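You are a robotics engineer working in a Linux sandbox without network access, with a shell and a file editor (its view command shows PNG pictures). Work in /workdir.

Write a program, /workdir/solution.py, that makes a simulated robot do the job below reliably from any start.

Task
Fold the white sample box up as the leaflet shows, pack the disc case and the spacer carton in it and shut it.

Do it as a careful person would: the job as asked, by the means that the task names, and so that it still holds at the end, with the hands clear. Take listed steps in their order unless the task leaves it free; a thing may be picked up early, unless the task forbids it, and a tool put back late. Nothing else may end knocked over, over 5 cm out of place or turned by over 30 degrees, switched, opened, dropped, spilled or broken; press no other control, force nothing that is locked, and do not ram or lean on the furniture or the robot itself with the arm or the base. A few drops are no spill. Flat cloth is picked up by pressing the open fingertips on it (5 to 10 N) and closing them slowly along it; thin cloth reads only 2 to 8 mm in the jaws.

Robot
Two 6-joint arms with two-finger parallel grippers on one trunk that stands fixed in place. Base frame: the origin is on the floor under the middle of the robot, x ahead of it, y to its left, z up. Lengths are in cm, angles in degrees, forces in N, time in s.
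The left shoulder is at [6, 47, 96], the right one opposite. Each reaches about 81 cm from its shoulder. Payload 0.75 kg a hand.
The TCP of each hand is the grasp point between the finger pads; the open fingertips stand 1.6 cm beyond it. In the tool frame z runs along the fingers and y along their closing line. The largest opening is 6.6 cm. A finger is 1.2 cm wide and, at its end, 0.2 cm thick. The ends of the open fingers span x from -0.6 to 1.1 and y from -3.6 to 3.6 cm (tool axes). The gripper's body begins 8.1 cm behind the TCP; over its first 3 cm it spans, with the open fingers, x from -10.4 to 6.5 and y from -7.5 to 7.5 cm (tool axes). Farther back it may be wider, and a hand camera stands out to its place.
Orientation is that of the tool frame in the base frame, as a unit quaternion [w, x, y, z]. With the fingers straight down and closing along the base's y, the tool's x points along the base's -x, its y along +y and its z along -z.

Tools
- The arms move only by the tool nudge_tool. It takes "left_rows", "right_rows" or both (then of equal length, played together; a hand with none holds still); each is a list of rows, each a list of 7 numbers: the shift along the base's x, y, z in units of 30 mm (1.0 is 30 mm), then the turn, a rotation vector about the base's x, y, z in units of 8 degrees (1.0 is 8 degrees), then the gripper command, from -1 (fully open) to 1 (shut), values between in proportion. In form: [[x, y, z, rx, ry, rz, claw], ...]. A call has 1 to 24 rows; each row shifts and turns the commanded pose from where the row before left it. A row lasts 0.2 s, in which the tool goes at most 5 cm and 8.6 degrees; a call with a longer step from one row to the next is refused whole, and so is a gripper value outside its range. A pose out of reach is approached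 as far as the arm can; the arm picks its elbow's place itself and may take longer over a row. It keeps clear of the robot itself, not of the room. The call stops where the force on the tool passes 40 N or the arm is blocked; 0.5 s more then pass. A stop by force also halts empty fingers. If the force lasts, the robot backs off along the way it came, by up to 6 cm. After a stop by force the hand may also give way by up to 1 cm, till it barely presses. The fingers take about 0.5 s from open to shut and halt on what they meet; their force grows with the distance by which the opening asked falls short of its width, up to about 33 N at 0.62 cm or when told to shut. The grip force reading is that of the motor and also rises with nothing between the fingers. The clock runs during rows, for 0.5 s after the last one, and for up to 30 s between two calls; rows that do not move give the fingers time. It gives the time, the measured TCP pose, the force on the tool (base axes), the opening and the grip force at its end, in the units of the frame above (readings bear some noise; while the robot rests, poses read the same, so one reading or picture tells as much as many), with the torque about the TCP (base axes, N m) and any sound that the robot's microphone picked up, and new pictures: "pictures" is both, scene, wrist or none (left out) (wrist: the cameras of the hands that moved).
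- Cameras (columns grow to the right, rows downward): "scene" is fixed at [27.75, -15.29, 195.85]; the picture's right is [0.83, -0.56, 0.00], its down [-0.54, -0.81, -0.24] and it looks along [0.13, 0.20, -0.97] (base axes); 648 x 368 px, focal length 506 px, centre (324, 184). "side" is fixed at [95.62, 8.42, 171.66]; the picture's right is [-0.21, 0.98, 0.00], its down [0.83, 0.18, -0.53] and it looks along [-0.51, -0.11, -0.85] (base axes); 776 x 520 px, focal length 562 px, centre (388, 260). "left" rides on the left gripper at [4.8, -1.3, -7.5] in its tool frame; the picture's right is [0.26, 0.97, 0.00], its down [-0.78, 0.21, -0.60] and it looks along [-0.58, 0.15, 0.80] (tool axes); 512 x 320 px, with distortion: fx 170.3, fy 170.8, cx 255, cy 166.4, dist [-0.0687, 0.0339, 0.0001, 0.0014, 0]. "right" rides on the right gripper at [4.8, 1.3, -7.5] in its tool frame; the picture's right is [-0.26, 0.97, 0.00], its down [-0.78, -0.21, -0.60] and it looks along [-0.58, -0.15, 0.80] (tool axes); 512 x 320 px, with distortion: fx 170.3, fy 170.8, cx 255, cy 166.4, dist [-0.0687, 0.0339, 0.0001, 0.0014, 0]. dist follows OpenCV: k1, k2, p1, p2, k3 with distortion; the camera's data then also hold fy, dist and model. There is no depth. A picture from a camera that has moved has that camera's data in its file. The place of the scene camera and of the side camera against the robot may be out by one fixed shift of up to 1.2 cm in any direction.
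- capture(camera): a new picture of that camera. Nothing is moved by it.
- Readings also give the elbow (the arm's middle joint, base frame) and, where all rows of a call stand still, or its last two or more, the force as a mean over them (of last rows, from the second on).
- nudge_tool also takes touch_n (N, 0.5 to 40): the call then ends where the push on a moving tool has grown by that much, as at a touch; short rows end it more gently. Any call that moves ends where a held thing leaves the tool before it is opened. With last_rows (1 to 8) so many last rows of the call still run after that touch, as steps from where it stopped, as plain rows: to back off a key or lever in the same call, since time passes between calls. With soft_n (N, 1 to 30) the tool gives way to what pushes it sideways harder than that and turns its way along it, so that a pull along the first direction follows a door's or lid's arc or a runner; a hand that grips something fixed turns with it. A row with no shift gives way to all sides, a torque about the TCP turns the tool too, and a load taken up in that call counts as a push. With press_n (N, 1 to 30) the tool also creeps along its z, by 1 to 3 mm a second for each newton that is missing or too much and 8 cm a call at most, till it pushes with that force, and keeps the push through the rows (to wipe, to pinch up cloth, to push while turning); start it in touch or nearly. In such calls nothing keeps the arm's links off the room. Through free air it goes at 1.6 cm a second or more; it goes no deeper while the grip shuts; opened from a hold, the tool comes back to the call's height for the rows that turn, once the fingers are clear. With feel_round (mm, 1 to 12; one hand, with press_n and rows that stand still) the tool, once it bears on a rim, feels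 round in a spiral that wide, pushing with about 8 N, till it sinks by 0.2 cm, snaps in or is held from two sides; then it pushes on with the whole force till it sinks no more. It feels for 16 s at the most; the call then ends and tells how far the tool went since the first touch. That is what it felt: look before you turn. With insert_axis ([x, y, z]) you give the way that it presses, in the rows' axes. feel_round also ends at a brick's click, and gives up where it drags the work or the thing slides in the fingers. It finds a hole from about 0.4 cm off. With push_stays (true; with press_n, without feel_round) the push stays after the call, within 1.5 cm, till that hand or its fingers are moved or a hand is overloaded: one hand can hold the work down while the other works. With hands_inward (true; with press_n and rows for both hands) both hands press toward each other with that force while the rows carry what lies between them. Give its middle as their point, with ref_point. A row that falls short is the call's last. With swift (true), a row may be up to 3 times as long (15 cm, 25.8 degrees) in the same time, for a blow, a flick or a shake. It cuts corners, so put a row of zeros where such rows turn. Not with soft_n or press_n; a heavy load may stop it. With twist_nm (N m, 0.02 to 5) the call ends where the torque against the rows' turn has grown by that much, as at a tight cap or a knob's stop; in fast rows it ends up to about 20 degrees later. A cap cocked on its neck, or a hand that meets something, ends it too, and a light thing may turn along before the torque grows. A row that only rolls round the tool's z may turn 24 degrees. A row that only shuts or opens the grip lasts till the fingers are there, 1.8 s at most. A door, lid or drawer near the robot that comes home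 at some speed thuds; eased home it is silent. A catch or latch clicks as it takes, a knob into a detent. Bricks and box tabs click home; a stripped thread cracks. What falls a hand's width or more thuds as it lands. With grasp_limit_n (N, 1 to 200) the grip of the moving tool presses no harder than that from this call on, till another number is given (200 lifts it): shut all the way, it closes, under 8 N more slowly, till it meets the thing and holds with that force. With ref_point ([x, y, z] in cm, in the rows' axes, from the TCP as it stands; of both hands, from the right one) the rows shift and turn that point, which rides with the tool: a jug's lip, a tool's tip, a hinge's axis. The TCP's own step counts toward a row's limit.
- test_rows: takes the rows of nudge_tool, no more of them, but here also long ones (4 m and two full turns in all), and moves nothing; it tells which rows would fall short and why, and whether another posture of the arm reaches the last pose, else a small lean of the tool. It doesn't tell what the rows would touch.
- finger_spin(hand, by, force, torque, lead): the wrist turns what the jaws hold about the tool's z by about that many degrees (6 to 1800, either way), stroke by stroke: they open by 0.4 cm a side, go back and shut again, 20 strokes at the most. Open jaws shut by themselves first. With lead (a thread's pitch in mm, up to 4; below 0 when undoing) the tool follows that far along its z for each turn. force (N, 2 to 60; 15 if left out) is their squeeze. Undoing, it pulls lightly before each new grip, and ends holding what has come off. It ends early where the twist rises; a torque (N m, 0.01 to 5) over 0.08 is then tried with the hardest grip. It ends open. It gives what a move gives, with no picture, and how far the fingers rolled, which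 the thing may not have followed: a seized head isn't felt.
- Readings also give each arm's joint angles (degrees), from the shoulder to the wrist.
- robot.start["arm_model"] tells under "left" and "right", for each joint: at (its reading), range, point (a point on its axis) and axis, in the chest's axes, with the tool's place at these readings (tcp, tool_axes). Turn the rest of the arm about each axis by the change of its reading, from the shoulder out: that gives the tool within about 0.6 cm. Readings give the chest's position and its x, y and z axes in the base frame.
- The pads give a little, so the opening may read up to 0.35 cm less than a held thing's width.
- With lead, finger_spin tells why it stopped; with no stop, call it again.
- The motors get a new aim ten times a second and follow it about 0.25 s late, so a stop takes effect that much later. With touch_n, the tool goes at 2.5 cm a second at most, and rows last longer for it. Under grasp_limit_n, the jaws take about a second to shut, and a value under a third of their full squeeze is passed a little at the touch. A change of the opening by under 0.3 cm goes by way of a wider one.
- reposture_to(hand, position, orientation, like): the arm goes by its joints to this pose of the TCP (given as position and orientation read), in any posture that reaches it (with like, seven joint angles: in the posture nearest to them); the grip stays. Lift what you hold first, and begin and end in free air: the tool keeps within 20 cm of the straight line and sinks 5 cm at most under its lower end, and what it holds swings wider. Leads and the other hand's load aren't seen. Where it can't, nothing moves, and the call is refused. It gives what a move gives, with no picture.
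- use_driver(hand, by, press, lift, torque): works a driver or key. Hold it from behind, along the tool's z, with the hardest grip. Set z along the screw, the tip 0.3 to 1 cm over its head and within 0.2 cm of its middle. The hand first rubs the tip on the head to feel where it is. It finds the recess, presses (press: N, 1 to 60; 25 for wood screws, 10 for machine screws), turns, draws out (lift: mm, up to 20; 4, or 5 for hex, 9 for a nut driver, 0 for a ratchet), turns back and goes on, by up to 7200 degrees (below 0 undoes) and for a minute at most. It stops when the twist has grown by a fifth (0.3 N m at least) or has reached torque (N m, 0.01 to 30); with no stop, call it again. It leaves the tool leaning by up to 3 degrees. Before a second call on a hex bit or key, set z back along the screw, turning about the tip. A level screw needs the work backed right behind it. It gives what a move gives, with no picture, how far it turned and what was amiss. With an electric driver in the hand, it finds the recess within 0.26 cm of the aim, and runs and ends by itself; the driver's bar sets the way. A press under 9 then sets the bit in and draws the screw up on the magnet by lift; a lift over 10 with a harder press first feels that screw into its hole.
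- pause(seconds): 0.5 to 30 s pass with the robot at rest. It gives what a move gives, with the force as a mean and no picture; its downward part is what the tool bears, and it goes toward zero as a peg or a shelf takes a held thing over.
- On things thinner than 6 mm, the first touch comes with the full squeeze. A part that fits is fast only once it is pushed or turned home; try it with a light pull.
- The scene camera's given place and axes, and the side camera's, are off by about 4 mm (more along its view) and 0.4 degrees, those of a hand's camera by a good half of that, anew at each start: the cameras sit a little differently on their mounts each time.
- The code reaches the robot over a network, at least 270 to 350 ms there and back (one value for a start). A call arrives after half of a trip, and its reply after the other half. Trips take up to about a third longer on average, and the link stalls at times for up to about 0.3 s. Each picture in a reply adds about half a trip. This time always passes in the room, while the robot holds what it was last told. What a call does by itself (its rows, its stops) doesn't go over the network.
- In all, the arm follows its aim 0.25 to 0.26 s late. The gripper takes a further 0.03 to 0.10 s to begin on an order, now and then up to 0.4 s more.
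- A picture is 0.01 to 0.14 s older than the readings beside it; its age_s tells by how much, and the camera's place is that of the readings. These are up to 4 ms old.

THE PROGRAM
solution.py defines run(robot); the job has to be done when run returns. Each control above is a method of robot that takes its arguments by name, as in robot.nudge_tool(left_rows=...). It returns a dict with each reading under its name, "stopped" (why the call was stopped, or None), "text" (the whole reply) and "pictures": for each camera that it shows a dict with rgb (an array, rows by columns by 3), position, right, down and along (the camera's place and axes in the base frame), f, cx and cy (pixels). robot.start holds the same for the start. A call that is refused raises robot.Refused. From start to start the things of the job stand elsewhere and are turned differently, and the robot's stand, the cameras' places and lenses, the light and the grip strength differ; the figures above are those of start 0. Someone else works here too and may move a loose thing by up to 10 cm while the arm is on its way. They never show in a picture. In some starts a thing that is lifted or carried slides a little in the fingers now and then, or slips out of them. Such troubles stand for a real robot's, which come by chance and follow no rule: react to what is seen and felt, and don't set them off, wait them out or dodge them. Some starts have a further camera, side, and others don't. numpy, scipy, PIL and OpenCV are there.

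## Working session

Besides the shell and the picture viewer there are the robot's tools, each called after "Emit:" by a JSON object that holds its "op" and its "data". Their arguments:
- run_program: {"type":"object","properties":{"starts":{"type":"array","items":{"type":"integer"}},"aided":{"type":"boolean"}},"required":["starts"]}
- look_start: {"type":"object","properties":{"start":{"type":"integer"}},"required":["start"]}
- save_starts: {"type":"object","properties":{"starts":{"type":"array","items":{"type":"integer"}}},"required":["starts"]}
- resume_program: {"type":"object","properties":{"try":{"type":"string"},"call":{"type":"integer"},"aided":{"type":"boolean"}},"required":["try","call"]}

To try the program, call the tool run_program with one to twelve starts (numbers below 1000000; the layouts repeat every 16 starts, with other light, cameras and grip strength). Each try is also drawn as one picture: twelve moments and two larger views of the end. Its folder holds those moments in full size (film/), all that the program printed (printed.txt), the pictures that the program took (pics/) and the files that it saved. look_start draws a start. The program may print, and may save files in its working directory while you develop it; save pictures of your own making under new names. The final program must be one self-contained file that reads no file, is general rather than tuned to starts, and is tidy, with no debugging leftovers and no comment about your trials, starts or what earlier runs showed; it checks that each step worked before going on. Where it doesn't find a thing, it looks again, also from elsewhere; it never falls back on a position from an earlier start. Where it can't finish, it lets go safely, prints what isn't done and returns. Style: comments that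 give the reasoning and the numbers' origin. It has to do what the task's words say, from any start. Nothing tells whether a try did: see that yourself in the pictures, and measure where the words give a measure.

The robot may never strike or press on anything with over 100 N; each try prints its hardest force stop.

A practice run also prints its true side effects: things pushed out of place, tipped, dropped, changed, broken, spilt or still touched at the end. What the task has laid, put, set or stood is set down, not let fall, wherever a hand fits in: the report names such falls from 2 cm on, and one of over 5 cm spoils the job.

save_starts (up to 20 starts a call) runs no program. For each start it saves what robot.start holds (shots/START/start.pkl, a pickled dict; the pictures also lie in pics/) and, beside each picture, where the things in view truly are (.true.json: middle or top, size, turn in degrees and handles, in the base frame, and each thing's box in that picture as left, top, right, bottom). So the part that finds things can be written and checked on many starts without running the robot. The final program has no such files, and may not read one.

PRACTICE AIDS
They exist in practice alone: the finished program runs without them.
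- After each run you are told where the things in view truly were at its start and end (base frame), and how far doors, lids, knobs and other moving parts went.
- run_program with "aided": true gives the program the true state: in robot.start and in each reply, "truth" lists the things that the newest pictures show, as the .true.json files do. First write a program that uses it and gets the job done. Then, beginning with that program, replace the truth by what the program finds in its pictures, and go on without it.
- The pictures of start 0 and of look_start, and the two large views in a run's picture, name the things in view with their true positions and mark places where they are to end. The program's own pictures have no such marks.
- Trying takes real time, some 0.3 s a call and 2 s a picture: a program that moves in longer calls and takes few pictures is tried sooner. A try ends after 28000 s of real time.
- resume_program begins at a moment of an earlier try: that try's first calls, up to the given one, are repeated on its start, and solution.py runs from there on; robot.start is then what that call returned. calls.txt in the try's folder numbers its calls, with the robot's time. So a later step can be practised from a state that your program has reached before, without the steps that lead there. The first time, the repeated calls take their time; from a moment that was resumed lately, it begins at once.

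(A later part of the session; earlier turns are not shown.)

Emit:
{"op": "run_program", "data": {"starts": [10,1,3], "aided": true}}

```text
start 10: the program ran to its end; ended at 187 s after 68 calls; force stops 0; side effects: none; picture: runs/101_start10/film.png
truly, at the start (base frame, cm): white sample box middle [38.2, 12.2, 74.1], turned 64.0 degrees; disc case middle [54.4, -17.8, 75.1], turned 141.0 degrees; white sample box inside top [38.1, 12.3, 74.3], turned 64.0 degrees; spacer carton middle [65.3, -11.7, 75.1], turned -88.0 degrees; white sample box left back ear middle [22.6, 6.7, 74.1], turned to 0.0 degrees (shut 90.0, open 0.0); white sample box back wall middle [27.6, 17.3, 74.1], turned to -0.0 degrees (shut 90.0, open 0.0); white sample box left side middle [33.1, 1.6, 74.1], turned to 0.0 degrees (shut 90.0, open 0.0); white sample box left lid wing middle [12.6, 12.6, 74.1], turned to 0.0 degrees (shut 90.0, open 0.0); white sample box lid middle [17.6, 22.1, 74.1], turned to 0.0 degrees (shut 90.0, open 0.0); white sample box right back ear middle [32.8, 27.8, 74.1], turned to 0.0 degrees (shut 90.0, open 0.0); white sample box right side middle [43.3, 22.7, 74.1], turned to 0.0 degrees (shut 90.0, open 0.0); white sample box right lid wing middle [21.9, 31.9, 74.1], turned to 0.0 degrees (shut 90.0, open 0.0); white sample box left front ear middle [43.7, -3.5, 74.1], turned to -0.0 degrees (shut 90.0, open 0.0); white sample box front wall middle [48.8, 7.1, 74.1], turned to -0.0 degrees (shut 90.0, open 0.0); white sample box wall top middle [51.4, 5.8, 74.1], turned to -0.0 degrees (shut 90.0, open 0.0); white sample box inner wall middle [53.9, 4.6, 74.1], turned to -0.0 degrees (shut 90.0, open 0.0)
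truly, at the end (base frame, cm): white sample box middle [38.2, 12.2, 74.1], turned 64.0 degrees; disc case middle [52.5, -18.8, 75.1], turned 141.0 degrees; white sample box inside top [38.1, 12.3, 74.3], turned 64.0 degrees; spacer carton middle [64.0, -12.4, 75.1], turned -89.0 degrees; white sample box right lid wing middle [21.9, 31.9, 74.1], turned to 0.0 degrees (shut 90.0, open 0.0); white sample box right back ear middle [32.8, 27.8, 74.1], turned to 0.0 degrees (shut 90.0, open 0.0); leaflet middle [55.8, 42.2, 87.3], turned -49.0 degrees; white sample box lid middle [17.6, 22.1, 74.1], turned to 0.0 degrees (shut 90.0, open 0.0); white sample box back wall middle [27.6, 17.3, 74.1], turned to -0.0 degrees (shut 90.0, open 0.0); white sample box right side middle [43.3, 22.7, 74.1], turned to 0.0 degrees (shut 90.0, open 0.0); white sample box left lid wing middle [12.6, 12.6, 74.1], turned to 0.0 degrees (shut 90.0, open 0.0)
truly, parts that move: white sample box left back ear turns from 90 (shut) to 0 (open) degrees: 0 at the start, 0 to 0 on the way, 0 at the end; white sample box back wall turns from 90 (shut) to 0 (open) degrees: -0 at the start, -0 to -0 on the way, -0 at the end; white sample box left side turns from 90 (shut) to 0 (open) degrees: 0 at the start, 0 to 0 on the way, 0 at the end; white sample box left lid wing turns from 90 (shut) to 0 (open) degrees: 0 at the start, 0 to 0 on the way, 0 at the end; white sample box lid turns from 90 (shut) to 0 (open) degrees: 0 at the start, 0 to 0 on the way, 0 at the end; white sample box right back ear turns from 90 (shut) to 0 (open) degrees: 0 at the start, 0 to 0 on the way, 0 at the end; white sample box right side turns from 90 (shut) to 0 (open) degrees: 0 at the start, 0 to 0 on the way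, 0 at the end; white sample box right lid wing turns from 90 (shut) to 0 (open) degrees: 0 at the start, 0 to 0 on the way, 0 at the end

spot [-1.73 -1.5 ] rake disc r lean 52 stroke [-4.2  -1.61] moved [-1.9 -1. ] turn 0 tilt 0 
spot [ 0.  -1.3] rake spac r lean 52 stroke [-3.82 -2.38] moved [-1.3 -0.7] turn -1 tilt 0
spot [ 0.  -1.3] rake spac r lean 52 stroke [-3.82 -2.38] moved [-1.3 -0.7] turn -1 tilt 0

start 1: the program ran to its end; ended at 300 s after 118 calls; force stops 0; side effects: none; picture: runs/101_start1/film.png
truly, at the start (base frame, cm): white sample box middle [37.0, 10.0, 74.1], turned 51.0 degrees; disc case middle [58.3, -10.4, 75.1], turned 51.0 degrees; white sample box inside top [36.9, 10.1, 74.3], turned 51.0 degrees; spacer carton middle [68.9, -15.9, 75.1], turned 115.0 degrees; white sample box back wall middle [27.9, 17.4, 74.1], turned to -0.0 degrees (shut 90.0, open 0.0); white sample box left side middle [29.7, 0.9, 74.1], turned to 0.0 degrees (shut 90.0, open 0.0); white sample box right side middle [44.3, 19.2, 74.1], turned to 0.0 degrees (shut 90.0, open 0.0); white sample box left back ear middle [20.6, 8.2, 74.1], turned to 0.0 degrees (shut 90.0, open 0.0); white sample box right back ear middle [35.2, 26.5, 74.1], turned to 0.0 degrees (shut 90.0, open 0.0); white sample box front wall middle [46.1, 2.7, 74.1], turned to -0.0 degrees (shut 90.0, open 0.0); white sample box lid middle [19.1, 24.4, 74.1], turned to 0.0 degrees (shut 90.0, open 0.0); white sample box wall top middle [48.4, 0.9, 74.1], turned to -0.0 degrees (shut 90.0, open 0.0); white sample box left front ear middle [38.8, -6.4, 74.1], turned to -0.0 degrees (shut 90.0, open 0.0); white sample box right front ear middle [53.5, 11.8,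 74.1], turned to -0.0 degrees (shut 90.0, open 0.0); white sample box left lid wing middle [12.2, 16.3, 74.1], turned to 0.0 degrees (shut 90.0, open 0.0); white sample box right lid wing middle [25.6, 32.9, 74.1], turned to 0.0 degrees (shut 90.0, open 0.0)
truly, at the end (base frame, cm): white sample box middle [37.0, 10.0, 74.1], turned 51.0 degrees; disc case middle [50.3, -15.6, 75.1], turned 50.0 degrees; white sample box inside top [36.9, 10.1, 74.3], turned 51.0 degrees; spacer carton middle [62.0, -18.8, 75.1], turned 105.0 degrees; white sample box right lid wing middle [25.6, 32.9, 74.1], turned to 0.0 degrees (shut 90.0, open 0.0); white sample box right back ear middle [35.2, 26.5, 74.1], turned to 0.0 degrees (shut 90.0, open 0.0); white sample box lid middle [19.1, 24.4, 74.1], turned to 0.0 degrees (shut 90.0, open 0.0); white sample box lid flap middle [10.8, 31.1, 74.1], turned to 0.0 degrees (shut 90.0, open 0.0); white sample box back wall middle [27.9, 17.4, 74.1], turned to -0.0 degrees (shut 90.0, open 0.0); leaflet middle [58.6, 31.6, 87.3], turned -43.0 degrees; white sample box right side middle [44.3, 19.2, 74.1], turned to 0.0 degrees (shut 90.0, open 0.0); white sample box left lid wing middle [12.2, 16.3, 74.1], turned to 0.0 degrees (shut 90.0, open 0.0)
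truly, parts that move: white sample box back wall turns from 90 (shut) to 0 (open) degrees: -0 at the start, -0 to -0 on the way, -0 at the end; white sample box left side turns from 90 (shut) to 0 (open) degrees: 0 at the start, 0 to 0 on the way, 0 at the end; white sample box right side turns from 90 (shut) to 0 (open) degrees: 0 at the start, 0 to 0 on the way, 0 at the end; white sample box left back ear turns from 90 (shut) to 0 (open) degrees: 0 at the start, 0 to 0 on the way, 0 at the end; white sample box right back ear turns from 90 (shut) to 0 (open) degrees: 0 at the start, 0 to 0 on the way, 0 at the end; white sample box front wall turns from 90 (shut) to 0 (open) degrees: -0 at the start, -0 to -0 on the way, -0 at the end; white sample box lid turns from 90 (shut) to 0 (open) degrees: 0 at the start, 0 to 0 on the way, 0 at the end; white sample box wall top turns from 90 (shut) to 0 (open) degrees: -0 at the start, -0 to -0 on the way, -0 at the end

spot [ 5.2 -1.5] rake disc r lean 52 stroke [-4.2  -1.61] moved [-1.7 -0.6] turn 0 tilt 0 
spot [ 3.47 -1.5 ] rake disc r lean 46 stroke [-4.23 -1.54] moved [-3.7 -1.5] turn -1 tilt 0 
spot [5.2 0. ] rake disc r lean 46 stroke [-2.89 -3.45] moved [-2.6 -3.1] turn 0 tilt 0 
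spot [ 0.  -1.3] rake spac r lean 52 stroke [-3.63 -1.11] moved [-1.2 -0.9] turn -8 tilt 0 
spot [ 0.  -1.3] rake spac r lean 46 stroke [-3.61 -1.17] moved [-2.3 -0.8] turn 1 tilt 0 
spot [ 0.  -1.3] rake spac r lean 46 stroke [-3.69 -0.92] moved [-3.4 -1.2] turn -3 tilt 0
spot [ 0.  -1.3] rake spac r lean 46 stroke [-3.69 -0.92] moved [-3.4 -1.2] turn -3 tilt 0

start 3: the program ran to its end; ended at 128 s after 44 calls; force stops 0; side effects: none; picture: runs/101_start3/film.png
truly, at the start (base frame, cm): white sample box middle [39.3, 9.7, 74.1], turned 65.0 degrees; disc case middle [58.9, -6.5, 75.1], turned -101.0 degrees; white sample box inside top [39.1, 9.8, 74.3], turned 65.0 degrees; spacer carton middle [66.6, 15.8, 75.1], turned -91.0 degrees; white sample box right side middle [44.1, 20.4, 74.1], turned to 0.0 degrees (shut 90.0, open 0.0); white sample box right back ear middle [33.5, 25.2, 74.1], turned to 0.0 degrees (shut 90.0, open 0.0); white sample box right front ear middle [54.8, 15.5, 74.1], turned to -0.0 degrees (shut 90.0, open 0.0); white sample box back wall middle [28.6, 14.6, 74.1], turned to -0.0 degrees (shut 90.0, open 0.0); white sample box front wall middle [49.9, 4.8, 74.1], turned to -0.0 degrees (shut 90.0, open 0.0); white sample box right lid wing middle [22.6, 29.1, 74.1], turned to 0.0 degrees (shut 90.0, open 0.0); white sample box wall top middle [52.6, 3.6, 74.1], turned to -0.0 degrees (shut 90.0, open 0.0); leaflet middle [42.1, 51.7, 87.3], turned -33.0 degrees; white sample box inner wall middle [55.1, 2.4, 74.1], turned to -0.0 degrees (shut 90.0, open 0.0); white sample box lid middle [18.4, 19.2, 74.1], turned to 0.0 degrees (shut 90.0, open 0.0); white sample box left side middle [34.4, -1.0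, 74.1], turned to 0.0 degrees (shut 90.0, open 0.0); white sample box left back ear middle [23.8, 3.9, 74.1], turned to 0.0 degrees (shut 90.0, open 0.0)
truly, at the end (base frame, cm): white sample box middle [39.3, 9.7, 74.1], turned 65.0 degrees; disc case middle [58.9, -6.5, 75.1], turned -101.0 degrees; white sample box inside top [39.1, 9.8, 74.3], turned 65.0 degrees; spacer carton middle [66.6, 15.8, 75.1], turned -91.0 degrees; leaflet middle [42.1, 51.7, 87.3], turned -33.0 degrees; white sample box right lid wing middle [22.6, 29.1, 74.1], turned to 0.0 degrees (shut 90.0, open 0.0); white sample box right back ear middle [33.5, 25.2, 74.1], turned to 0.0 degrees (shut 90.0, open 0.0); white sample box lid middle [18.4, 19.2, 74.1], turned to 0.0 degrees (shut 90.0, open 0.0); white sample box back wall middle [28.6, 14.6, 74.1], turned to -0.0 degrees (shut 90.0, open 0.0); white sample box right side middle [44.1, 20.4, 74.1], turned to 0.0 degrees (shut 90.0, open 0.0)
truly, parts that move: white sample box right side turns from 90 (shut) to 0 (open) degrees: 0 at the start, 0 to 0 on the way, 0 at the end; white sample box right back ear turns from 90 (shut) to 0 (open) degrees: 0 at the start, 0 to 0 on the way, 0 at the end; white sample box right front ear turns from 90 (shut) to 0 (open) degrees: -0 at the start, -0 to -0 on the way, -0 at the end; white sample box back wall turns from 90 (shut) to 0 (open) degrees: -0 at the start, -0 to -0 on the way, -0 at the end; white sample box front wall turns from 90 (shut) to 0 (open) degrees: -0 at the start, -0 to -0 on the way, -0 at the end; white sample box right lid wing turns from 90 (shut) to 0 (open) degrees: 0 at the start, 0 to 0 on the way, 0 at the end; white sample box wall top turns from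 90 (shut) to 0 (open) degrees: -0 at the start, -0 to -0 on the way, -0 at the end; white sample box inner wall turns from 90 (shut) to 0 (open) degrees: -0 at the start, -0 to -0 on the way, -0 at the end

STATE cal call 44
```

```bash
cd /workdir; python3 dev/final.py; (python3 dev/fake_final.py 7 2>&1 | tail -3); cp solution.py bak/final_2.py; cp -r src bak/src_1540; diff bak/final_1.py bak/final_2.py | head -150; awk '{ if (length($0)>140) print FILENAME": "FNR": "length($0) }' solution.py
```

```text
2570 lines; longest 152
Stopped at 834 s: the lid has not stayed shut
Stopped at 875 s: the lid has not stayed shut
Not done, because the lid has not stayed shut: lid
1320c1320
< def rake_role(size, out):
---
> def rake_role(size, out, hooks):
1322c1322,1331
<     4.5 cm. If they reach only its top, the block follows about half of that."""
---
>     4.5 cm. Where they cannot hook it so, they press on its top, and the hand rights itself as it
>     comes nearer, lest its wrist become straight. A hand that leans so far has its camera underneath
>     and needs 7 cm of height for a look."""
>     def stroke_from(spot):
>         # The fingers may slide for half of the stroke. They would tip the block over an edge that is
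>         # nearer than its height times the friction, 1.3 cm, and they may be 0.6 cm off.
>         return min(4.5, 2 * (np.min((size / 2 + np.sign(out) * spot - 0.6)[:2] / (np.abs(out[:2]) + 1e-9)) - 1.3))
> 
>     tops = [vec(x, y, 0) * (size / 2 - 1.2) + size[2] * EZ for x in np.linspace(-1, 1, 7) for y in (-1, 0, 1)]
>     spots = [((out / 2 + EZ) * size - 0.5 * EZ, 4.5)] if hooks else [(top, stroke_from(top)) for top in tops if stroke_from(top) > 1]
1324c1333
<     for lean, toward in [(0, 0)] + [(lean, toward) for lean in (25, 38, 46) for toward in range(0, 360, 15)]:
---
>     for lean, toward in [(0, 0)] + [(lean, toward) for lean in (25, 38, 46, 52)[:4 - hooks] for toward in range(0, 360, 15)]:
1326,1329c1335,1339
<             R = rot(EZ, toward) @ rot(EX, lean) @ rot(EZ, yaw) @ DOWN
<             edge = (out / 2 + EZ) * size
<             for cost, p in ((0, against(edge - 0.5 * EZ, out, R, size[2])[0]), (5, edge - 0.9 * out + 0.48 * abs(R[2, 0]) * EZ)):
<                 ways.append((cost + lean / 20, (p, R, out), [(p + 3 * EZ, R, OPEN), (p, R, 0.0), (p - 4.5 * out, R, 0.0)]))
---
>             R, R_end = (rot(EZ, toward) @ rot(EX, a) @ rot(EZ, yaw) @ DOWN for a in (lean, lean if hooks else min(lean, 41)))
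>             for spot, stroke in spots:
>                 p = against(spot, out, R, size[2])[0] if hooks else spot + 0.48 * abs(R[2, 0]) * EZ
>                 poses = [(p + 7 * EZ, R_end, OPEN), (p, R, 0.0), (p - stroke * out, R_end, 0.0)]
>                 ways.append((lean / 20 - stroke + abs(cross(spot, out)[2]) / 4, poses, poses))
2207,2209c2217,2219
<     def grasps(self, item, hand, role, ground=None, least=0.0):
<         """For each grip with which this hand reaches the item, the cost and the settings."""
<         (B, c), found = self.tracker.box(), {}
---
>     def ways_to(self, item, hand, role, ground=None, least=0.0, beside_box=True):
>         """The ways in which this hand reaches the item, cheapest first: cost, settings and balls."""
>         B, c = self.tracker.box()
2212,2213c2222,2229
<             if (cdist(balls[-1], walls).min(1, initial=99) > RADII).all():
<                 found.setdefault(role.settings[index][0], (cost, role.settings[index]))
---
>             if not beside_box or (cdist(balls[-1], walls).min(1, initial=99) > RADII).all():
>                 yield cost, role.settings[index], balls[-1]
> 
>     def grasps(self, *arguments):
>         """For each grip among those ways, the least cost and its settings."""
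>         found = {}
>         for cost, settings, _ in self.ways_to(*arguments):
>             found.setdefault(settings[0], (cost, settings))
2247,2255c2263,2279
<         """The hand, its way and the end of the shortest pull after which the item can be gripped."""
<         B, c = item.ground()
<         for pull in (4, 7, 10, 13):
<             for out in (EY, -EY, EX, -EX):
<                 end = B, c - pull * B @ out
<                 if self.fits(item, end, beside_box) and any(self.grasps(item, hand, FETCHING, end, 1.0) for hand in HANDS):
<                     plan = self.plan([rake_role(item.size, out)], (B, c), ignore=[item.name])
<                     if plan:
<                         return *plan[0], end
---
>         """The pull of the fewest strokes after which the item can be gripped: the hand, its poses,
>         and the points that hand and item need free. A hand pulls only toward itself, so that it
>         also reaches the next stroke."""
>         (B, c), rakes = item.ground(), {}
>         pulls = [(pull * (2 - hooks), pull, hooks, angle) for pull in range(4, 20, 3) for hooks in (True, False)
>                  for angle in range(0, 360, 90 if hooks else 30)]
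>         for _, pull, hooks, angle in sorted(pulls):
>             out = (rot(EZ, angle) @ EX).round(9)
>             end = B, c - pull * B @ out
>             if self.fits(item, end, beside_box) and any(self.grasps(item, hand, FETCHING, end, 1.0, beside_box) for hand in HANDS):
>                 if (hooks, angle) not in rakes:
>                     role = rake_role(item.size, out, hooks)
>                     rakes[hooks, angle] = [(hand, *way) for hand, arm in self.arms.items() if unit(c - arm.shoulder) @ B @ out > 0.3
>                                            for way in self.ways_to(item, hand, role, None, -0.5, beside_box)]
>                 if rakes[hooks, angle]:
>                     hand, _, poses, balls = min(rakes[hooks, angle], key=lambda rake: rake[1])
>                     return hand, poses, np.vstack([self.rim(item, end), balls[balls[:, 2] - RADII < TABLE + 6]])
2273c2297
<         if not (rake and self.relocate(free=self.rim(items[0], rake[2]))):
---
>         if not (rake and self.relocate(free=rake[2])):
2288,2290c2312,2313
<     def rake(self, item, hand, settings):
<         p, R, out = settings
<         self.reach(hand, item, p + 3 * EZ, R, OPEN)      # shut fingers would hide it from the camera
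---
>     def rake(self, item, hand, poses):
>         self.reach(hand, item, *poses[0])       # with open fingers: shut ones would hide it from the camera
2292c2315
<         p, out = B @ p + c, B @ out
---
>         (p, R), (end, R_end) = ((B @ p + c, B @ R) for p, R, _ in poses[1:])
2294,2296c2317,2319
<         self.settle(hand, p + EZ, B @ R)
<         self.move(hand, (p,), (None, None, None, -8 * EZ), (p - 4.5 * out, None, None, -8 * EZ - 2 * out),
<                   (None, None, None, 0 * EZ), (p - 4.2 * out + 4 * EZ,), step=0.5)
---
>         self.settle(hand, p + EZ, R)
>         self.move(hand, (p,), (None, None, None, -8 * EZ), (end, R_end, None, -8 * EZ + 2 * unit(end - p)),
>                   (None, None, None, 0 * EZ), (end + 0.3 * unit(p - end) + 4 * EZ,), step=0.5)
2346c2369
<         for _ in range(10):
---
>         for _ in range(20):
solution.py: 539: 141
solution.py: 737: 144
solution.py: 1206: 141
solution.py: 1243: 144
solution.py: 1890: 146
solution.py: 2051: 152
solution.py: 2191: 151
solution.py: 2411: 146
```

```bash
cd /workdir; (timeout 280 python3 dev/dry.py all 0 1 2 3 4 5 6 7 > /tmp/d1.txt 2>&1 & timeout 280 python3 dev/dry.py all 8 9 10 11 12 13 14 15 > /tmp/d2.txt 2>&1; wait); cat /tmp/d1.txt /tmp/d2.txt | cut -c1-330; cmp solution.py bak/final_2.py
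```

```text
0: <disc r (26, 0, 0)->63,-18,75 a3> [left side: l 40,13,36 n2] [right back ear: l 40,1,8 n1] [left front ear: r 44,7,29 n1] [right front ear: l 42,1,22 n3] [front: r 38,7,22 n2] [left wing: r 44,-1,8 n4] <disc r (25, 0, 0)> <spac l (-26, 2, 0)->63,12,135 a1> [spacer carton: r 44,1,8 n2] <spac l (25, 0, 0)> 13s
1: <disc r (-26, 0, 0)->63,-30,15 a7> [left back ear: r 41,-8,16 n6] [front: r 37,2,30 n1] [tuck: r 49,0,44 n3] [back: l 35,-2,9 n2] <disc r (-10, 0, 0)> <rake spac r 1 46> <rake spac r 1 38> <rake spac r 0 38> <spac r (0, 0, 10)->61,-20,60 a1> <spac r (-10, 0, 0)> 13s
2: <disc r (-26, 0, 0)->67,-28,30 a7> <spac l (-26, 2, -10)->35,50,150 a10> [left back ear: l 40,-1,10 n6] [front: r 38,7,24 n2] [left wing: r 46,5,24 n4] <disc r (30, 0, 0)> <spac l (-25, 0, 0)> 18s
3: <disc r (-26, 2, 0)->67,-20,15 a4> [left back ear: l 41,-0,9 n6] [front: r 37,6,23 n2] [left wing: r 43,-0,9 n4] <disc r (25, 0, 0)> <rake spac l 0 38> <spac l (-38, 0, 10)->63,16,0 a1> [spacer carton: r 41,-0,9 n2] <spac l (-25, 0, 0)> 13s
4: <spac r (14, 0, 0)->61,-32,0 a8> [left back ear: r 38,-4,16 n2] [left front ear: r 42,-4,23 n4] [front: r 36,-2,23 n1] [left wing: r 34,-12,-12 n3] <disc l (-26, 0, 10)->63,12,150 a0> [disc case: r 36,-8,-5 n2] <disc l (-25, 0, 0)> <spac r (0, 0, 0)> 25s
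5: [left side: l 40,-1,6 n7] [front: l 40,-1,-1 n6] <disc r (18, 0, 0)> <spac r (-10, 0, 0)> 11s
6: <disc r (26, 0, 0)->67,-28,60 a8> <spac r (-26, 3.8, 10)->65,-16,15 a3> [left side: l 39,10,51 n2] [right back ear: l 31,4,23 n1] [left front ear: l 41,4,37 n1] [right front ear: l 37,2,30 n4] [tuck: r 49,-2,44 n3] [back: l 35,-2,9 n2] <disc r (-25, 0, 0)> <spac r (-25, 0, 0)> 22s
7: <disc r (14, 0, 10)->67,-24,45 a6> <spac l (26, 0, 0)->29,66,75 a25> [left back ear: l 42,-2,10 n6] [front: r 38,6,24 n2] [left wing: r 46,-2,17 n4] <disc r (18, 0, 0)> [spacer carton: r 46,2,10 n2] <spac l (25, 0, 0)> 28s
8: [left side: l 41,12,-16 n7] [raise: l 41,4,-9 n6] [disc case: l 41,2,-2 n2] <disc r (30, 0, 0)> <spac r (0, 0, 0)> 10s
9: [inner: l 42,2,42 n3] [tuck: r 48,2,28 n5] <disc r (30, 0, 0)> <spac r (-25, 0, 0)> [lid, bent: r 48,2,21 n2] 12s
10: <disc r (26, 0, 0)->67,-28,60 a8> [left back ear: l 40,0,8 n6] [front: r 38,6,22 n2] [left wing: r 46,0,22 n4] <disc r (25, 0, 0)> <rake spac r 1 38> <spac r (26, 3.8, 10)->63,-12,15 a1> <spac r (-25, 0, 0)> 11s
11: <disc r (0, 0, 0)->37,-32,0 a8> [right front ear: l 41,-1,0 n9] <disc r (18, 0, 0)> <spac r (0, 0, 0)> 1s
12: [left side: r 40,-5,9 n7] [left wing: r 42,-5,2 n4] <disc r (18, 0, 0)> <spac r (0, 0, 0)> 9s
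13: [right side: l 41,-3,-4 n12] <disc r (10, 0, 0)> <spac r (0, 0, 0)> 3s
14: <disc r (26, 0, 10)->25,-32,0 a8> [right back ear: r 43,-4,6 n11] <disc r (18, 0, 0)> <spac r (0, 0, 0)> 6s
15: <disc r (26, 0, 0)->67,-20,0 a5> <spac r (-26, 0, 0)->59,-30,15 a6> [left side: l 40,-4,10 n7] [left wing: r 38,-8,-4 n4] <disc r (-25, 0, 0)> <spac r (-10, 0, 0)> 10s
```

Emit:
{"op": "run_program", "data": {"starts": [202,209,210,211,212,213,214,215,216,217,218,219]}}

```text
start 202: the program ran to its end; ended at 2252 s after 1081 calls; force stops 1, the hardest at 46 N; side effects: none; picture: runs/102_start202/film.png
truly, at the start (base frame, cm): white sample box middle [38.2, 12.2, 74.1], turned 64.0 degrees; disc case middle [54.4, -17.8, 75.1], turned 141.0 degrees; white sample box inside top [38.1, 12.3, 74.3], turned 64.0 degrees; spacer carton middle [65.3, -11.7, 75.1], turned -88.0 degrees; white sample box back wall middle [27.6, 17.3, 74.1], turned to -0.0 degrees (shut 90.0, open 0.0); white sample box left side middle [33.1, 1.6, 74.1], turned to 0.0 degrees (shut 90.0, open 0.0); white sample box left back ear middle [22.6, 6.7, 74.1], turned to 0.0 degrees (shut 90.0, open 0.0); white sample box right side middle [43.3, 22.7, 74.1], turned to 0.0 degrees (shut 90.0, open 0.0); white sample box right back ear middle [32.8, 27.8, 74.1], turned to 0.0 degrees (shut 90.0, open 0.0); white sample box lid middle [17.6, 22.1, 74.1], turned to 0.0 degrees (shut 90.0, open 0.0); white sample box front wall middle [48.8, 7.1, 74.1], turned to -0.0 degrees (shut 90.0, open 0.0); white sample box left lid wing middle [12.6, 12.6, 74.1], turned to 0.0 degrees (shut 90.0, open 0.0); white sample box left front ear middle [43.7, -3.5, 74.1], turned to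 -0.0 degrees (shut 90.0, open 0.0); white sample box wall top middle [51.4, 5.8, 74.1], turned to -0.0 degrees (shut 90.0, open 0.0); white sample box right lid wing middle [21.9, 31.9, 74.1], turned to 0.0 degrees (shut 90.0, open 0.0); white sample box right front ear middle [53.9, 17.6, 74.1], turned to -0.0 degrees (shut 90.0, open 0.0)
truly, at the end (base frame, cm): white sample box middle [45.8, -0.2, 74.1], turned 30.0 degrees; disc case middle [44.1, 2.6, 75.4], turned -151.0 degrees; white sample box inside top [45.7, 0.0, 74.3], turned 30.0 degrees; spacer carton middle [62.9, -14.6, 75.1], turned 179.0 degrees; white sample box wall top middle [50.1, -7.9, 79.2], turned to 90.8 degrees (shut 90.0, open 0.0); white sample box front wall middle [50.3, -8.2, 76.7], turned to 89.4 degrees (shut 90.0, open 0.0); white sample box right front ear middle [55.6, -4.8, 76.7], turned to 89.6 degrees (shut 90.0, open 0.0); white sample box inner wall middle [50.0, -7.5, 76.7], turned to 88.4 degrees (shut 90.0, open 0.0); white sample box left front ear middle [44.7, -10.9, 76.7], turned to 89.6 degrees (shut 90.0, open 0.0); white sample box lid flap middle [31.6, 24.9, 86.0], turned to 78.3 degrees (shut 90.0, open 0.0); white sample box right side middle [53.8, 4.3, 76.7], turned to 89.6 degrees (shut 90.0, open 0.0); white sample box left side middle [37.8, -4.7, 76.7], turned to 89.6 degrees (shut 90.0, open 0.0); white sample box right back ear middle [46.9, 10.6, 76.7], turned to 90.0 degrees (shut 90.0, open 0.0); white sample box right lid wing middle [42.8, 22.2, 82.1], turned to 96.9 degrees (shut 90.0, open 0.0); white sample box left back ear middle [35.9, 4.4, 76.7], turned to 88.5 degrees (shut 90.0, open 0.0); white sample box lid middle [35.2, 18.5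, 80.2], turned to -1.1 degrees (shut 90.0, open 0.0)
truly, parts that move: white sample box back wall turns from 90 (shut) to 0 (open) degrees: -0 at the start, -2.1 to 72.6 on the way, 26.8 at the end; white sample box left side turns from 90 (shut) to 0 (open) degrees: 0 at the start, 0 to 161.8 on the way, 89.6 at the end; white sample box left back ear turns from 90 (shut) to 0 (open) degrees: 0 at the start, -76.3 to 155.4 on the way, 88.5 at the end; white sample box right side turns from 90 (shut) to 0 (open) degrees: 0 at the start, 0 to 162.3 on the way, 89.6 at the end; white sample box right back ear turns from 90 (shut) to 0 (open) degrees: 0 at the start, -78.2 to 159.7 on the way, 90 at the end; white sample box lid turns from 90 (shut) to 0 (open) degrees: 0 at the start, -1.1 to 5.6 on the way, -1.1 at the end; white sample box front wall turns from 90 (shut) to 0 (open) degrees: -0 at the start, -0.3 to 90.6 on the way, 89.4 at the end; white sample box left lid wing turns from 90 (shut) to 0 (open) degrees: 0 at the start, 0 to 160 on the way, 89.7 at the end
Stopped at 2231 s: the fingers missed the spacer carton
Stopped at 2234 s: the right hand finds no free way
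Stopped at 2240 s: the right hand finds no free way
Stopped at 2240 s: the right hand finds no free way
Stopped at 2240 s: the right hand finds no free way
Stopped at 2240 s: the right hand finds no free way
Stopped at 2240 s: the right hand finds no free way
Stopped at 2240 s: the right hand finds no free way
Not done, because the right hand finds no free way: spacer carton, lid

start 209: the program ran to its end; ended at 2408 s after 1226 calls; force stops 0; side effects: none; picture: runs/102_start209/film.png
truly, at the start (base frame, cm): white sample box middle [37.0, 10.1, 74.1], turned 51.0 degrees; disc case middle [58.3, -10.3, 75.1], turned 51.0 degrees; white sample box inside top [36.9, 10.2, 74.3], turned 51.0 degrees; spacer carton middle [69.0, -15.8, 75.1], turned 115.0 degrees; white sample box back wall middle [27.9, 17.4, 74.1], turned to -0.0 degrees (shut 90.0, open 0.0); white sample box left front ear middle [38.8, -6.4, 74.1], turned to -0.0 degrees (shut 90.0, open 0.0); white sample box left side middle [29.7, 0.9, 74.1], turned to 0.0 degrees (shut 90.0, open 0.0); white sample box right side middle [44.3, 19.2, 74.1], turned to 0.0 degrees (shut 90.0, open 0.0); white sample box left back ear middle [20.6, 8.2, 74.1], turned to 0.0 degrees (shut 90.0, open 0.0); white sample box right back ear middle [35.2, 26.5, 74.1], turned to 0.0 degrees (shut 90.0, open 0.0); white sample box front wall middle [46.1, 2.7, 74.1], turned to -0.0 degrees (shut 90.0, open 0.0); white sample box lid middle [19.1, 24.4, 74.1], turned to 0.0 degrees (shut 90.0, open 0.0); white sample box wall top middle [48.4, 0.9, 74.1], turned to -0.0 degrees (shut 90.0, open 0.0); white sample box right front ear middle [53.5, 11.8, 74.1], turned to -0.0 degrees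 (shut 90.0, open 0.0); white sample box inner wall middle [50.6, -0.9, 74.1], turned to -0.0 degrees (shut 90.0, open 0.0); white sample box left lid wing middle [12.2, 16.3, 74.1], turned to 0.0 degrees (shut 90.0, open 0.0)
truly, at the end (base frame, cm): white sample box middle [35.1, -2.3, 74.1], turned 8.0 degrees; disc case middle [34.2, 1.9, 75.4], turned 10.0 degrees; white sample box inside top [35.0, -2.1, 74.3], turned 8.0 degrees; spacer carton middle [35.2, -5.3, 75.4], turned -171.0 degrees; leaflet middle [58.6, 31.7, 87.3], turned -43.0 degrees; white sample box wall top middle [36.3, -11.0, 79.2], turned to 90.6 degrees (shut 90.0, open 0.0); white sample box front wall middle [36.3, -11.4, 76.7], turned to 89.4 degrees (shut 90.0, open 0.0); white sample box inner wall middle [36.2, -10.7, 76.7], turned to 88.6 degrees (shut 90.0, open 0.0); white sample box lid flap middle [36.1, -10.2, 77.1], turned to 87.1 degrees (shut 90.0, open 0.0); white sample box right front ear middle [42.4, -10.2, 76.7], turned to 89.6 degrees (shut 90.0, open 0.0); white sample box back wall middle [33.8, 6.9, 76.7], turned to 87.6 degrees (shut 90.0, open 0.0)
truly, parts that move: white sample box back wall turns from 90 (shut) to 0 (open) degrees: -0 at the start, -2.1 to 90.5 on the way, 87.6 at the end; white sample box left front ear turns from 90 (shut) to 0 (open) degrees: -0 at the start, -74.8 to 151.5 on the way, 89.6 at the end; white sample box left side turns from 90 (shut) to 0 (open) degrees: 0 at the start, 0 to 161.4 on the way, 90 at the end; white sample box right side turns from 90 (shut) to 0 (open) degrees: 0 at the start, 0 to 162.1 on the way, 90.2 at the end; white sample box left back ear turns from 90 (shut) to 0 (open) degrees: 0 at the start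, -75.2 to 156.3 on the way, 89.5 at the end; white sample box right back ear turns from 90 (shut) to 0 (open) degrees: 0 at the start, -77.6 to 156.3 on the way, 89.5 at the end; white sample box front wall turns from 90 (shut) to 0 (open) degrees: -0 at the start, -0.3 to 90.6 on the way, 89.4 at the end; white sample box lid turns from 90 (shut) to 0 (open) degrees: 0 at the start, -1.2 to 94.1 on the way, 92.6 at the end

start 210: the program ran to its end; ended at 2956 s after 1425 calls; force stops 2, the hardest at 42 N; side effects: none; picture: runs/102_start210/film.png
truly, at the start (base frame, cm): white sample box middle [38.5, 22.9, 74.1], turned 52.0 degrees; disc case middle [60.9, -15.9, 75.1], turned -143.0 degrees; white sample box inside top [38.3, 23.0, 74.3], turned 52.0 degrees; spacer carton middle [50.0, -6.8, 75.1], turned -16.0 degrees; white sample box left front ear middle [40.5, 6.5, 74.1], turned to -0.0 degrees (shut 90.0, open 0.0); white sample box back wall middle [29.2, 30.2, 74.1], turned to -0.0 degrees (shut 90.0, open 0.0); white sample box left side middle [31.3, 13.7, 74.1], turned to 0.0 degrees (shut 90.0, open 0.0); white sample box left back ear middle [22.1, 20.9, 74.1], turned to 0.0 degrees (shut 90.0, open 0.0); white sample box right side middle [45.7, 32.2, 74.1], turned to 0.0 degrees (shut 90.0, open 0.0); white sample box front wall middle [47.7, 15.7, 74.1], turned to -0.0 degrees (shut 90.0, open 0.0); white sample box right back ear middle [36.5, 39.3, 74.1], turned to 0.0 degrees (shut 90.0, open 0.0); white sample box wall top middle [50.0, 13.9, 74.1], turned to -0.0 degrees (shut 90.0, open 0.0); white sample box lid middle [20.4, 37.1, 74.1], turned to 0.0 degrees (shut 90.0, open 0.0); white sample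 box right front ear middle [54.9, 24.9, 74.1], turned to -0.0 degrees (shut 90.0, open 0.0); white sample box inner wall middle [52.2, 12.2, 74.1], turned to -0.0 degrees (shut 90.0, open 0.0); leaflet middle [61.9, 37.4, 87.3], turned -58.0 degrees
truly, at the end (base frame, cm): white sample box middle [38.9, -19.3, 5.3], turned -57.0 degrees; disc case middle [67.8, -24.2, 75.1], turned -163.0 degrees; white sample box inside top [38.8, -19.4, 5.1], turned -57.0 degrees; spacer carton middle [36.9, 51.9, 75.1], turned -90.0 degrees; leaflet middle [61.9, 37.4, 87.3], turned -58.0 degrees
truly, parts that move: white sample box left front ear turns from 90 (shut) to 0 (open) degrees: -0 at the start, -76.6 to 172 on the way, 89.5 at the end; white sample box back wall turns from 90 (shut) to 0 (open) degrees: -0 at the start, -1.4 to 9.2 on the way, 4 at the end; white sample box left side turns from 90 (shut) to 0 (open) degrees: 0 at the start, 0 to 161.9 on the way, 89.5 at the end; white sample box left back ear turns from 90 (shut) to 0 (open) degrees: 0 at the start, -76.9 to 153.1 on the way, 85 at the end; white sample box right side turns from 90 (shut) to 0 (open) degrees: 0 at the start, 0 to 162.1 on the way, 89.7 at the end; white sample box front wall turns from 90 (shut) to 0 (open) degrees: -0 at the start, -0.3 to 90.8 on the way, 88.7 at the end; white sample box right back ear turns from 90 (shut) to 0 (open) degrees: 0 at the start, -77.4 to 158 on the way, 88.4 at the end; white sample box wall top turns from 90 (shut) to 0 (open) degrees: -0 at the start, -0.5 to 57.5 on the way, 36.6 at the end
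Stopped at 64 s: the disc case is not where it was
Stopped at 1080 s: the right front ear would not stay folded
Stopped at 2093 s: the inner would not stay folded
Stopped at 2512 s: stopped in row 3 (left hand): the arm was blocked; the commanded pose is now the measured one
Stopped at 2589 s: the box is not to be seen
Stopped at 2652 s: the box is not to be seen
Stopped at 2715 s: the box is not to be seen
Stopped at 2779 s: the box is not to be seen
Stopped at 2842 s: the box is not to be seen
Stopped at 2894 s: the fingers missed the right side
Stopped at 2956 s: the box is not to be seen
Not done, because the box is not to be seen: front, tuck, left wing, right wing, back, disc case, spacer carton, lid

start 211: the program ran to its end; ended at 2545 s after 1298 calls; force stops 0; side effects: none; picture: runs/102_start211/film.png
truly, at the start (base frame, cm): white sample box middle [39.3, 9.7, 74.1], turned 65.0 degrees; disc case middle [58.9, -6.5, 75.1], turned -101.0 degrees; white sample box inside top [39.1, 9.8, 74.3], turned 65.0 degrees; spacer carton middle [66.6, 15.8, 75.1], turned -91.0 degrees; white sample box right back ear middle [33.5, 25.2, 74.1], turned to 0.0 degrees (shut 90.0, open 0.0); white sample box right side middle [44.1, 20.4, 74.1], turned to 0.0 degrees (shut 90.0, open 0.0); white sample box right lid wing middle [22.6, 29.1, 74.1], turned to 0.0 degrees (shut 90.0, open 0.0); leaflet middle [42.1, 51.7, 87.3], turned -33.0 degrees; white sample box back wall middle [28.6, 14.6, 74.1], turned to -0.0 degrees (shut 90.0, open 0.0); white sample box lid middle [18.4, 19.2, 74.1], turned to 0.0 degrees (shut 90.0, open 0.0); white sample box right front ear middle [54.8, 15.5, 74.1], turned to -0.0 degrees (shut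 90.0, open 0.0); white sample box front wall middle [49.9, 4.8, 74.1], turned to -0.0 degrees (shut 90.0, open 0.0); white sample box left back ear middle [23.8, 3.9, 74.1], turned to 0.0 degrees (shut 90.0, open 0.0); white sample box left side middle [34.4, -1.0, 74.1], turned to 0.0 degrees (shut 90.0, open 0.0); white sample box wall top middle [52.6, 3.6, 74.1], turned to -0.0 degrees (shut 90.0, open 0.0); white sample box left lid wing middle [13.7, 9.7, 74.1], turned to 0.0 degrees (shut 90.0, open 0.0)
truly, at the end (base frame, cm): white sample box middle [43.0, 2.5, 74.1], turned 21.0 degrees; disc case middle [41.6, 6.3, 75.4], turned -161.0 degrees; white sample box inside top [43.0, 2.7, 74.3], turned 21.0 degrees; spacer carton middle [44.1, -0.1, 75.4], turned 22.0 degrees; leaflet middle [42.1, 51.7, 87.3], turned -33.0 degrees; white sample box back wall middle [39.7, 11.2, 76.7], turned to 87.4 degrees (shut 90.0, open 0.0); white sample box left back ear middle [33.9, 8.5, 76.7], turned to 89.4 degrees (shut 90.0, open 0.0); white sample box right back ear middle [45.7, 13.1, 76.7], turned to 89.5 degrees (shut 90.0, open 0.0); white sample box left front ear middle [40.4, -8.0, 76.7], turned to 89.6 degrees (shut 90.0, open 0.0)
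truly, parts that move: white sample box right back ear turns from 90 (shut) to 0 (open) degrees: 0 at the start, -76.4 to 155.4 on the way, 89.5 at the end; white sample box right side turns from 90 (shut) to 0 (open) degrees: 0 at the start, 0 to 161.8 on the way, 90.4 at the end; white sample box right lid wing turns from 90 (shut) to 0 (open) degrees: 0 at the start, 0 to 160.8 on the way, 95.9 at the end; white sample box back wall turns from 90 (shut) to 0 (open) degrees: -0 at the start, -2.2 to 90.5 on the way, 87.4 at the end; white sample box lid turns from 90 (shut) to 0 (open) degrees: 0 at the start, -1.2 to 94.5 on the way, 91 at the end; white sample box right front ear turns from 90 (shut) to 0 (open) degrees: -0 at the start, -76 to 155.1 on the way, 89.6 at the end; white sample box front wall turns from 90 (shut) to 0 (open) degrees: -0 at the start, -0.3 to 90.6 on the way, 89.4 at the end; white sample box left back ear turns from 90 (shut) to 0 (open) degrees: 0 at the start, -76.9 to 154.7 on the way, 89.4 at the end

start 212: the program ran to its end; ended at 2672 s after 1299 calls; force stops 3, the hardest at 48 N; side effects: none; picture: runs/102_start212/film.png
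truly, at the start (base frame, cm): white sample box middle [34.3, 11.7, 74.1], turned 44.0 degrees; disc case middle [64.8, 14.3, 75.1], turned -39.0 degrees; white sample box inside top [34.2, 11.9, 74.3], turned 44.0 degrees; spacer carton middle [52.7, -9.4, 75.1], turned 98.0 degrees; white sample box right side middle [42.7, 19.9, 74.1], turned to 0.0 degrees (shut 90.0, open 0.0); white sample box right back ear middle [34.5, 28.3, 74.1], turned to 0.0 degrees (shut 90.0, open 0.0); white sample box back wall middle [26.1, 20.1, 74.1], turned to -0.0 degrees (shut 90.0, open 0.0); white sample box left front ear middle [34.2, -4.8, 74.1], turned to -0.0 degrees (shut 90.0, open 0.0); leaflet middle [47.5, 41.8, 87.3], turned -54.0 degrees; white sample box right front ear middle [50.9, 11.6, 74.1], turned to -0.0 degrees (shut 90.0, open 0.0); white sample box front wall middle [42.6, 3.4, 74.1], turned to -0.0 degrees (shut 90.0, open 0.0); white sample box left side middle [26.0, 3.5, 74.1], turned to 0.0 degrees (shut 90.0, open 0.0); white sample box wall top middle [44.6, 1.3, 74.1], turned to -0.0 degrees (shut 90.0, open 0.0); white sample box inner wall middle [46.6, -0.7, 74.1], turned to -0.0 degrees (shut 90.0, open 0.0); white sample box right lid wing middle [25.7, 35.8, 74.1], turned to 0.0 degrees (shut 90.0, open 0.0); white sample box lid middle [18.3, 28.1, 74.1], turned to 0.0 degrees (shut 90.0, open 0.0)
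truly, at the end (base frame, cm): white sample box middle [47.9, 2.4, 74.1], turned 30.0 degrees; disc case middle [45.9, 5.6, 75.4], turned -151.0 degrees; white sample box inside top [47.8, 2.6, 74.3], turned 30.0 degrees; spacer carton middle [49.4, -0.2, 75.4], turned 29.0 degrees; leaflet middle [47.5, 41.8, 87.3], turned -54.0 degrees; white sample box back wall middle [43.3, 10.5, 76.7], turned to 87.7 degrees (shut 90.0, open 0.0); white sample box left back ear middle [38.1, 7.0, 76.7], turned to 89.5 degrees (shut 90.0, open 0.0)
truly, parts that move: white sample box right side turns from 90 (shut) to 0 (open) degrees: 0 at the start, 0 to 162 on the way, 89.6 at the end; white sample box right back ear turns from 90 (shut) to 0 (open) degrees: 0 at the start, -77.3 to 156.6 on the way, 89.5 at the end; white sample box back wall turns from 90 (shut) to 0 (open) degrees: -0 at the start, -1.6 to 90.5 on the way, 87.7 at the end; white sample box left front ear turns from 90 (shut) to 0 (open) degrees: -0 at the start, -77.2 to 151.5 on the way, 89.6 at the end; white sample box right front ear turns from 90 (shut) to 0 (open) degrees: -0 at the start, -76.9 to 158.2 on the way, 89.6 at the end; white sample box front wall turns from 90 (shut) to 0 (open) degrees: -0 at the start, -0.3 to 90.6 on the way, 89.5 at the end; white sample box left side turns from 90 (shut) to 0 (open) degrees: 0 at the start, 0 to 162.1 on the way, 89.6 at the end; white sample box wall top turns from 90 (shut) to 0 (open) degrees: -0 at the start, -0.1 to 94.7 on the way, 92.1 at the end
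Stopped at 2455 s: stopped in row 6 (right hand): the held thing left the tool; the commanded pose is now the measured one

start 213: the program ran to its end; ended at 2424 s after 1188 calls; force stops 3, the hardest at 40 N; side effects: none; picture: runs/102_start213/film.png
truly, at the start (base frame, cm): white sample box middle [38.2, -2.6, 74.1], turned -1.0 degrees; disc case middle [33.4, -30.8, 75.1], turned -81.0 degrees; white sample box inside top [38.2, -2.4, 74.3], turned -1.0 degrees; spacer carton middle [51.9, -30.3, 75.1], turned -156.0 degrees; white sample box back wall middle [38.3, 9.2, 74.1], turned to -0.0 degrees (shut 90.0, open 0.0); white sample box left back ear middle [26.6, 9.2, 74.1], turned to 0.0 degrees (shut 90.0, open 0.0); white sample box left side middle [26.5, -2.4, 74.1], turned to 0.0 degrees (shut 90.0, open 0.0); white sample box lid middle [38.4, 20.4, 74.1], turned to 0.0 degrees (shut 90.0, open 0.0); white sample box right back ear middle [50.0, 9.0, 74.1], turned to 0.0 degrees (shut 90.0, open 0.0); white sample box left lid wing middle [27.7, 20.8, 74.1], turned to 0.0 degrees (shut 90.0, open 0.0); white sample box right side middle [49.9, -2.7, 74.1], turned to 0.0 degrees (shut 90.0, open 0.0); white sample box right lid wing middle [49.1, 20.6, 74.1], turned to 0.0 degrees (shut 90.0, open 0.0); white sample box front wall middle [38.0, -14.3, 74.1], turned to -0.0 degrees (shut 90.0, open 0.0); white sample box left front ear middle [26.3, -14.2, 74.1], turned to -0.0 degrees (shut 90.0, open 0.0); white sample box wall top middle [38.0, -17.2, 74.1], turned to -0.0 degrees (shut 90.0, open 0.0); white sample box lid flap middle [38.6, 31.1, 74.1], turned to 0.0 degrees (shut 90.0, open 0.0)
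truly, at the end (base frame, cm): white sample box middle [37.2, -2.3, 74.1], turned -4.0 degrees; disc case middle [37.2, 1.3, 75.4], turned -4.0 degrees; white sample box inside top [37.2, -2.2, 74.3], turned -4.0 degrees; spacer carton middle [36.8, -5.4, 75.4], turned -4.0 degrees; white sample box wall top middle [36.5, -11.2, 79.3], turned to 82.5 degrees (shut 90.0, open 0.0); white sample box left front ear middle [30.3, -10.7, 76.7], turned to 89.6 degrees (shut 90.0, open 0.0); white sample box front wall middle [36.5, -11.5, 76.7], turned to 89.5 degrees (shut 90.0, open 0.0); white sample box inner wall middle [36.5, -10.8, 76.8], turned to 96.6 degrees (shut 90.0, open 0.0); white sample box lid flap middle [36.6, -10.3, 76.5], turned to 85.3 degrees (shut 90.0, open 0.0); white sample box left back ear middle [31.5, 6.9, 76.7], turned to 89.7 degrees (shut 90.0, open 0.0); white sample box right front ear middle [42.7, -11.6, 76.7], turned to 89.6 degrees (shut 90.0, open 0.0); white sample box back wall middle [37.9, 6.9, 76.7], turned to 87.7 degrees (shut 90.0, open 0.0)
truly, parts that move: white sample box back wall turns from 90 (shut) to 0 (open) degrees: -0 at the start, -1.9 to 90.5 on the way, 87.7 at the end; white sample box left back ear turns from 90 (shut) to 0 (open) degrees: 0 at the start, -76.7 to 155.8 on the way, 89.7 at the end; white sample box left side turns from 90 (shut) to 0 (open) degrees: 0 at the start, 0 to 161.8 on the way, 89.6 at the end; white sample box lid turns from 90 (shut) to 0 (open) degrees: 0 at the start, -1.3 to 94.5 on the way, 94.5 at the end; white sample box right back ear turns from 90 (shut) to 0 (open) degrees: 0 at the start, -77.7 to 159.2 on the way, 89.5 at the end; white sample box left lid wing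 turns from 90 (shut) to 0 (open) degrees: 0 at the start, 0 to 155.1 on the way, 89.6 at the end; white sample box right side turns from 90 (shut) to 0 (open) degrees: 0 at the start, 0 to 162.1 on the way, 89.6 at the end; white sample box right lid wing turns from 90 (shut) to 0 (open) degrees: 0 at the start, 0 to 162.4 on the way, 96.7 at the end

start 214: the program ran to its end; ended at 2334 s after 1179 calls; force stops 3, the hardest at 44 N; side effects: none; picture: runs/102_start214/film.png
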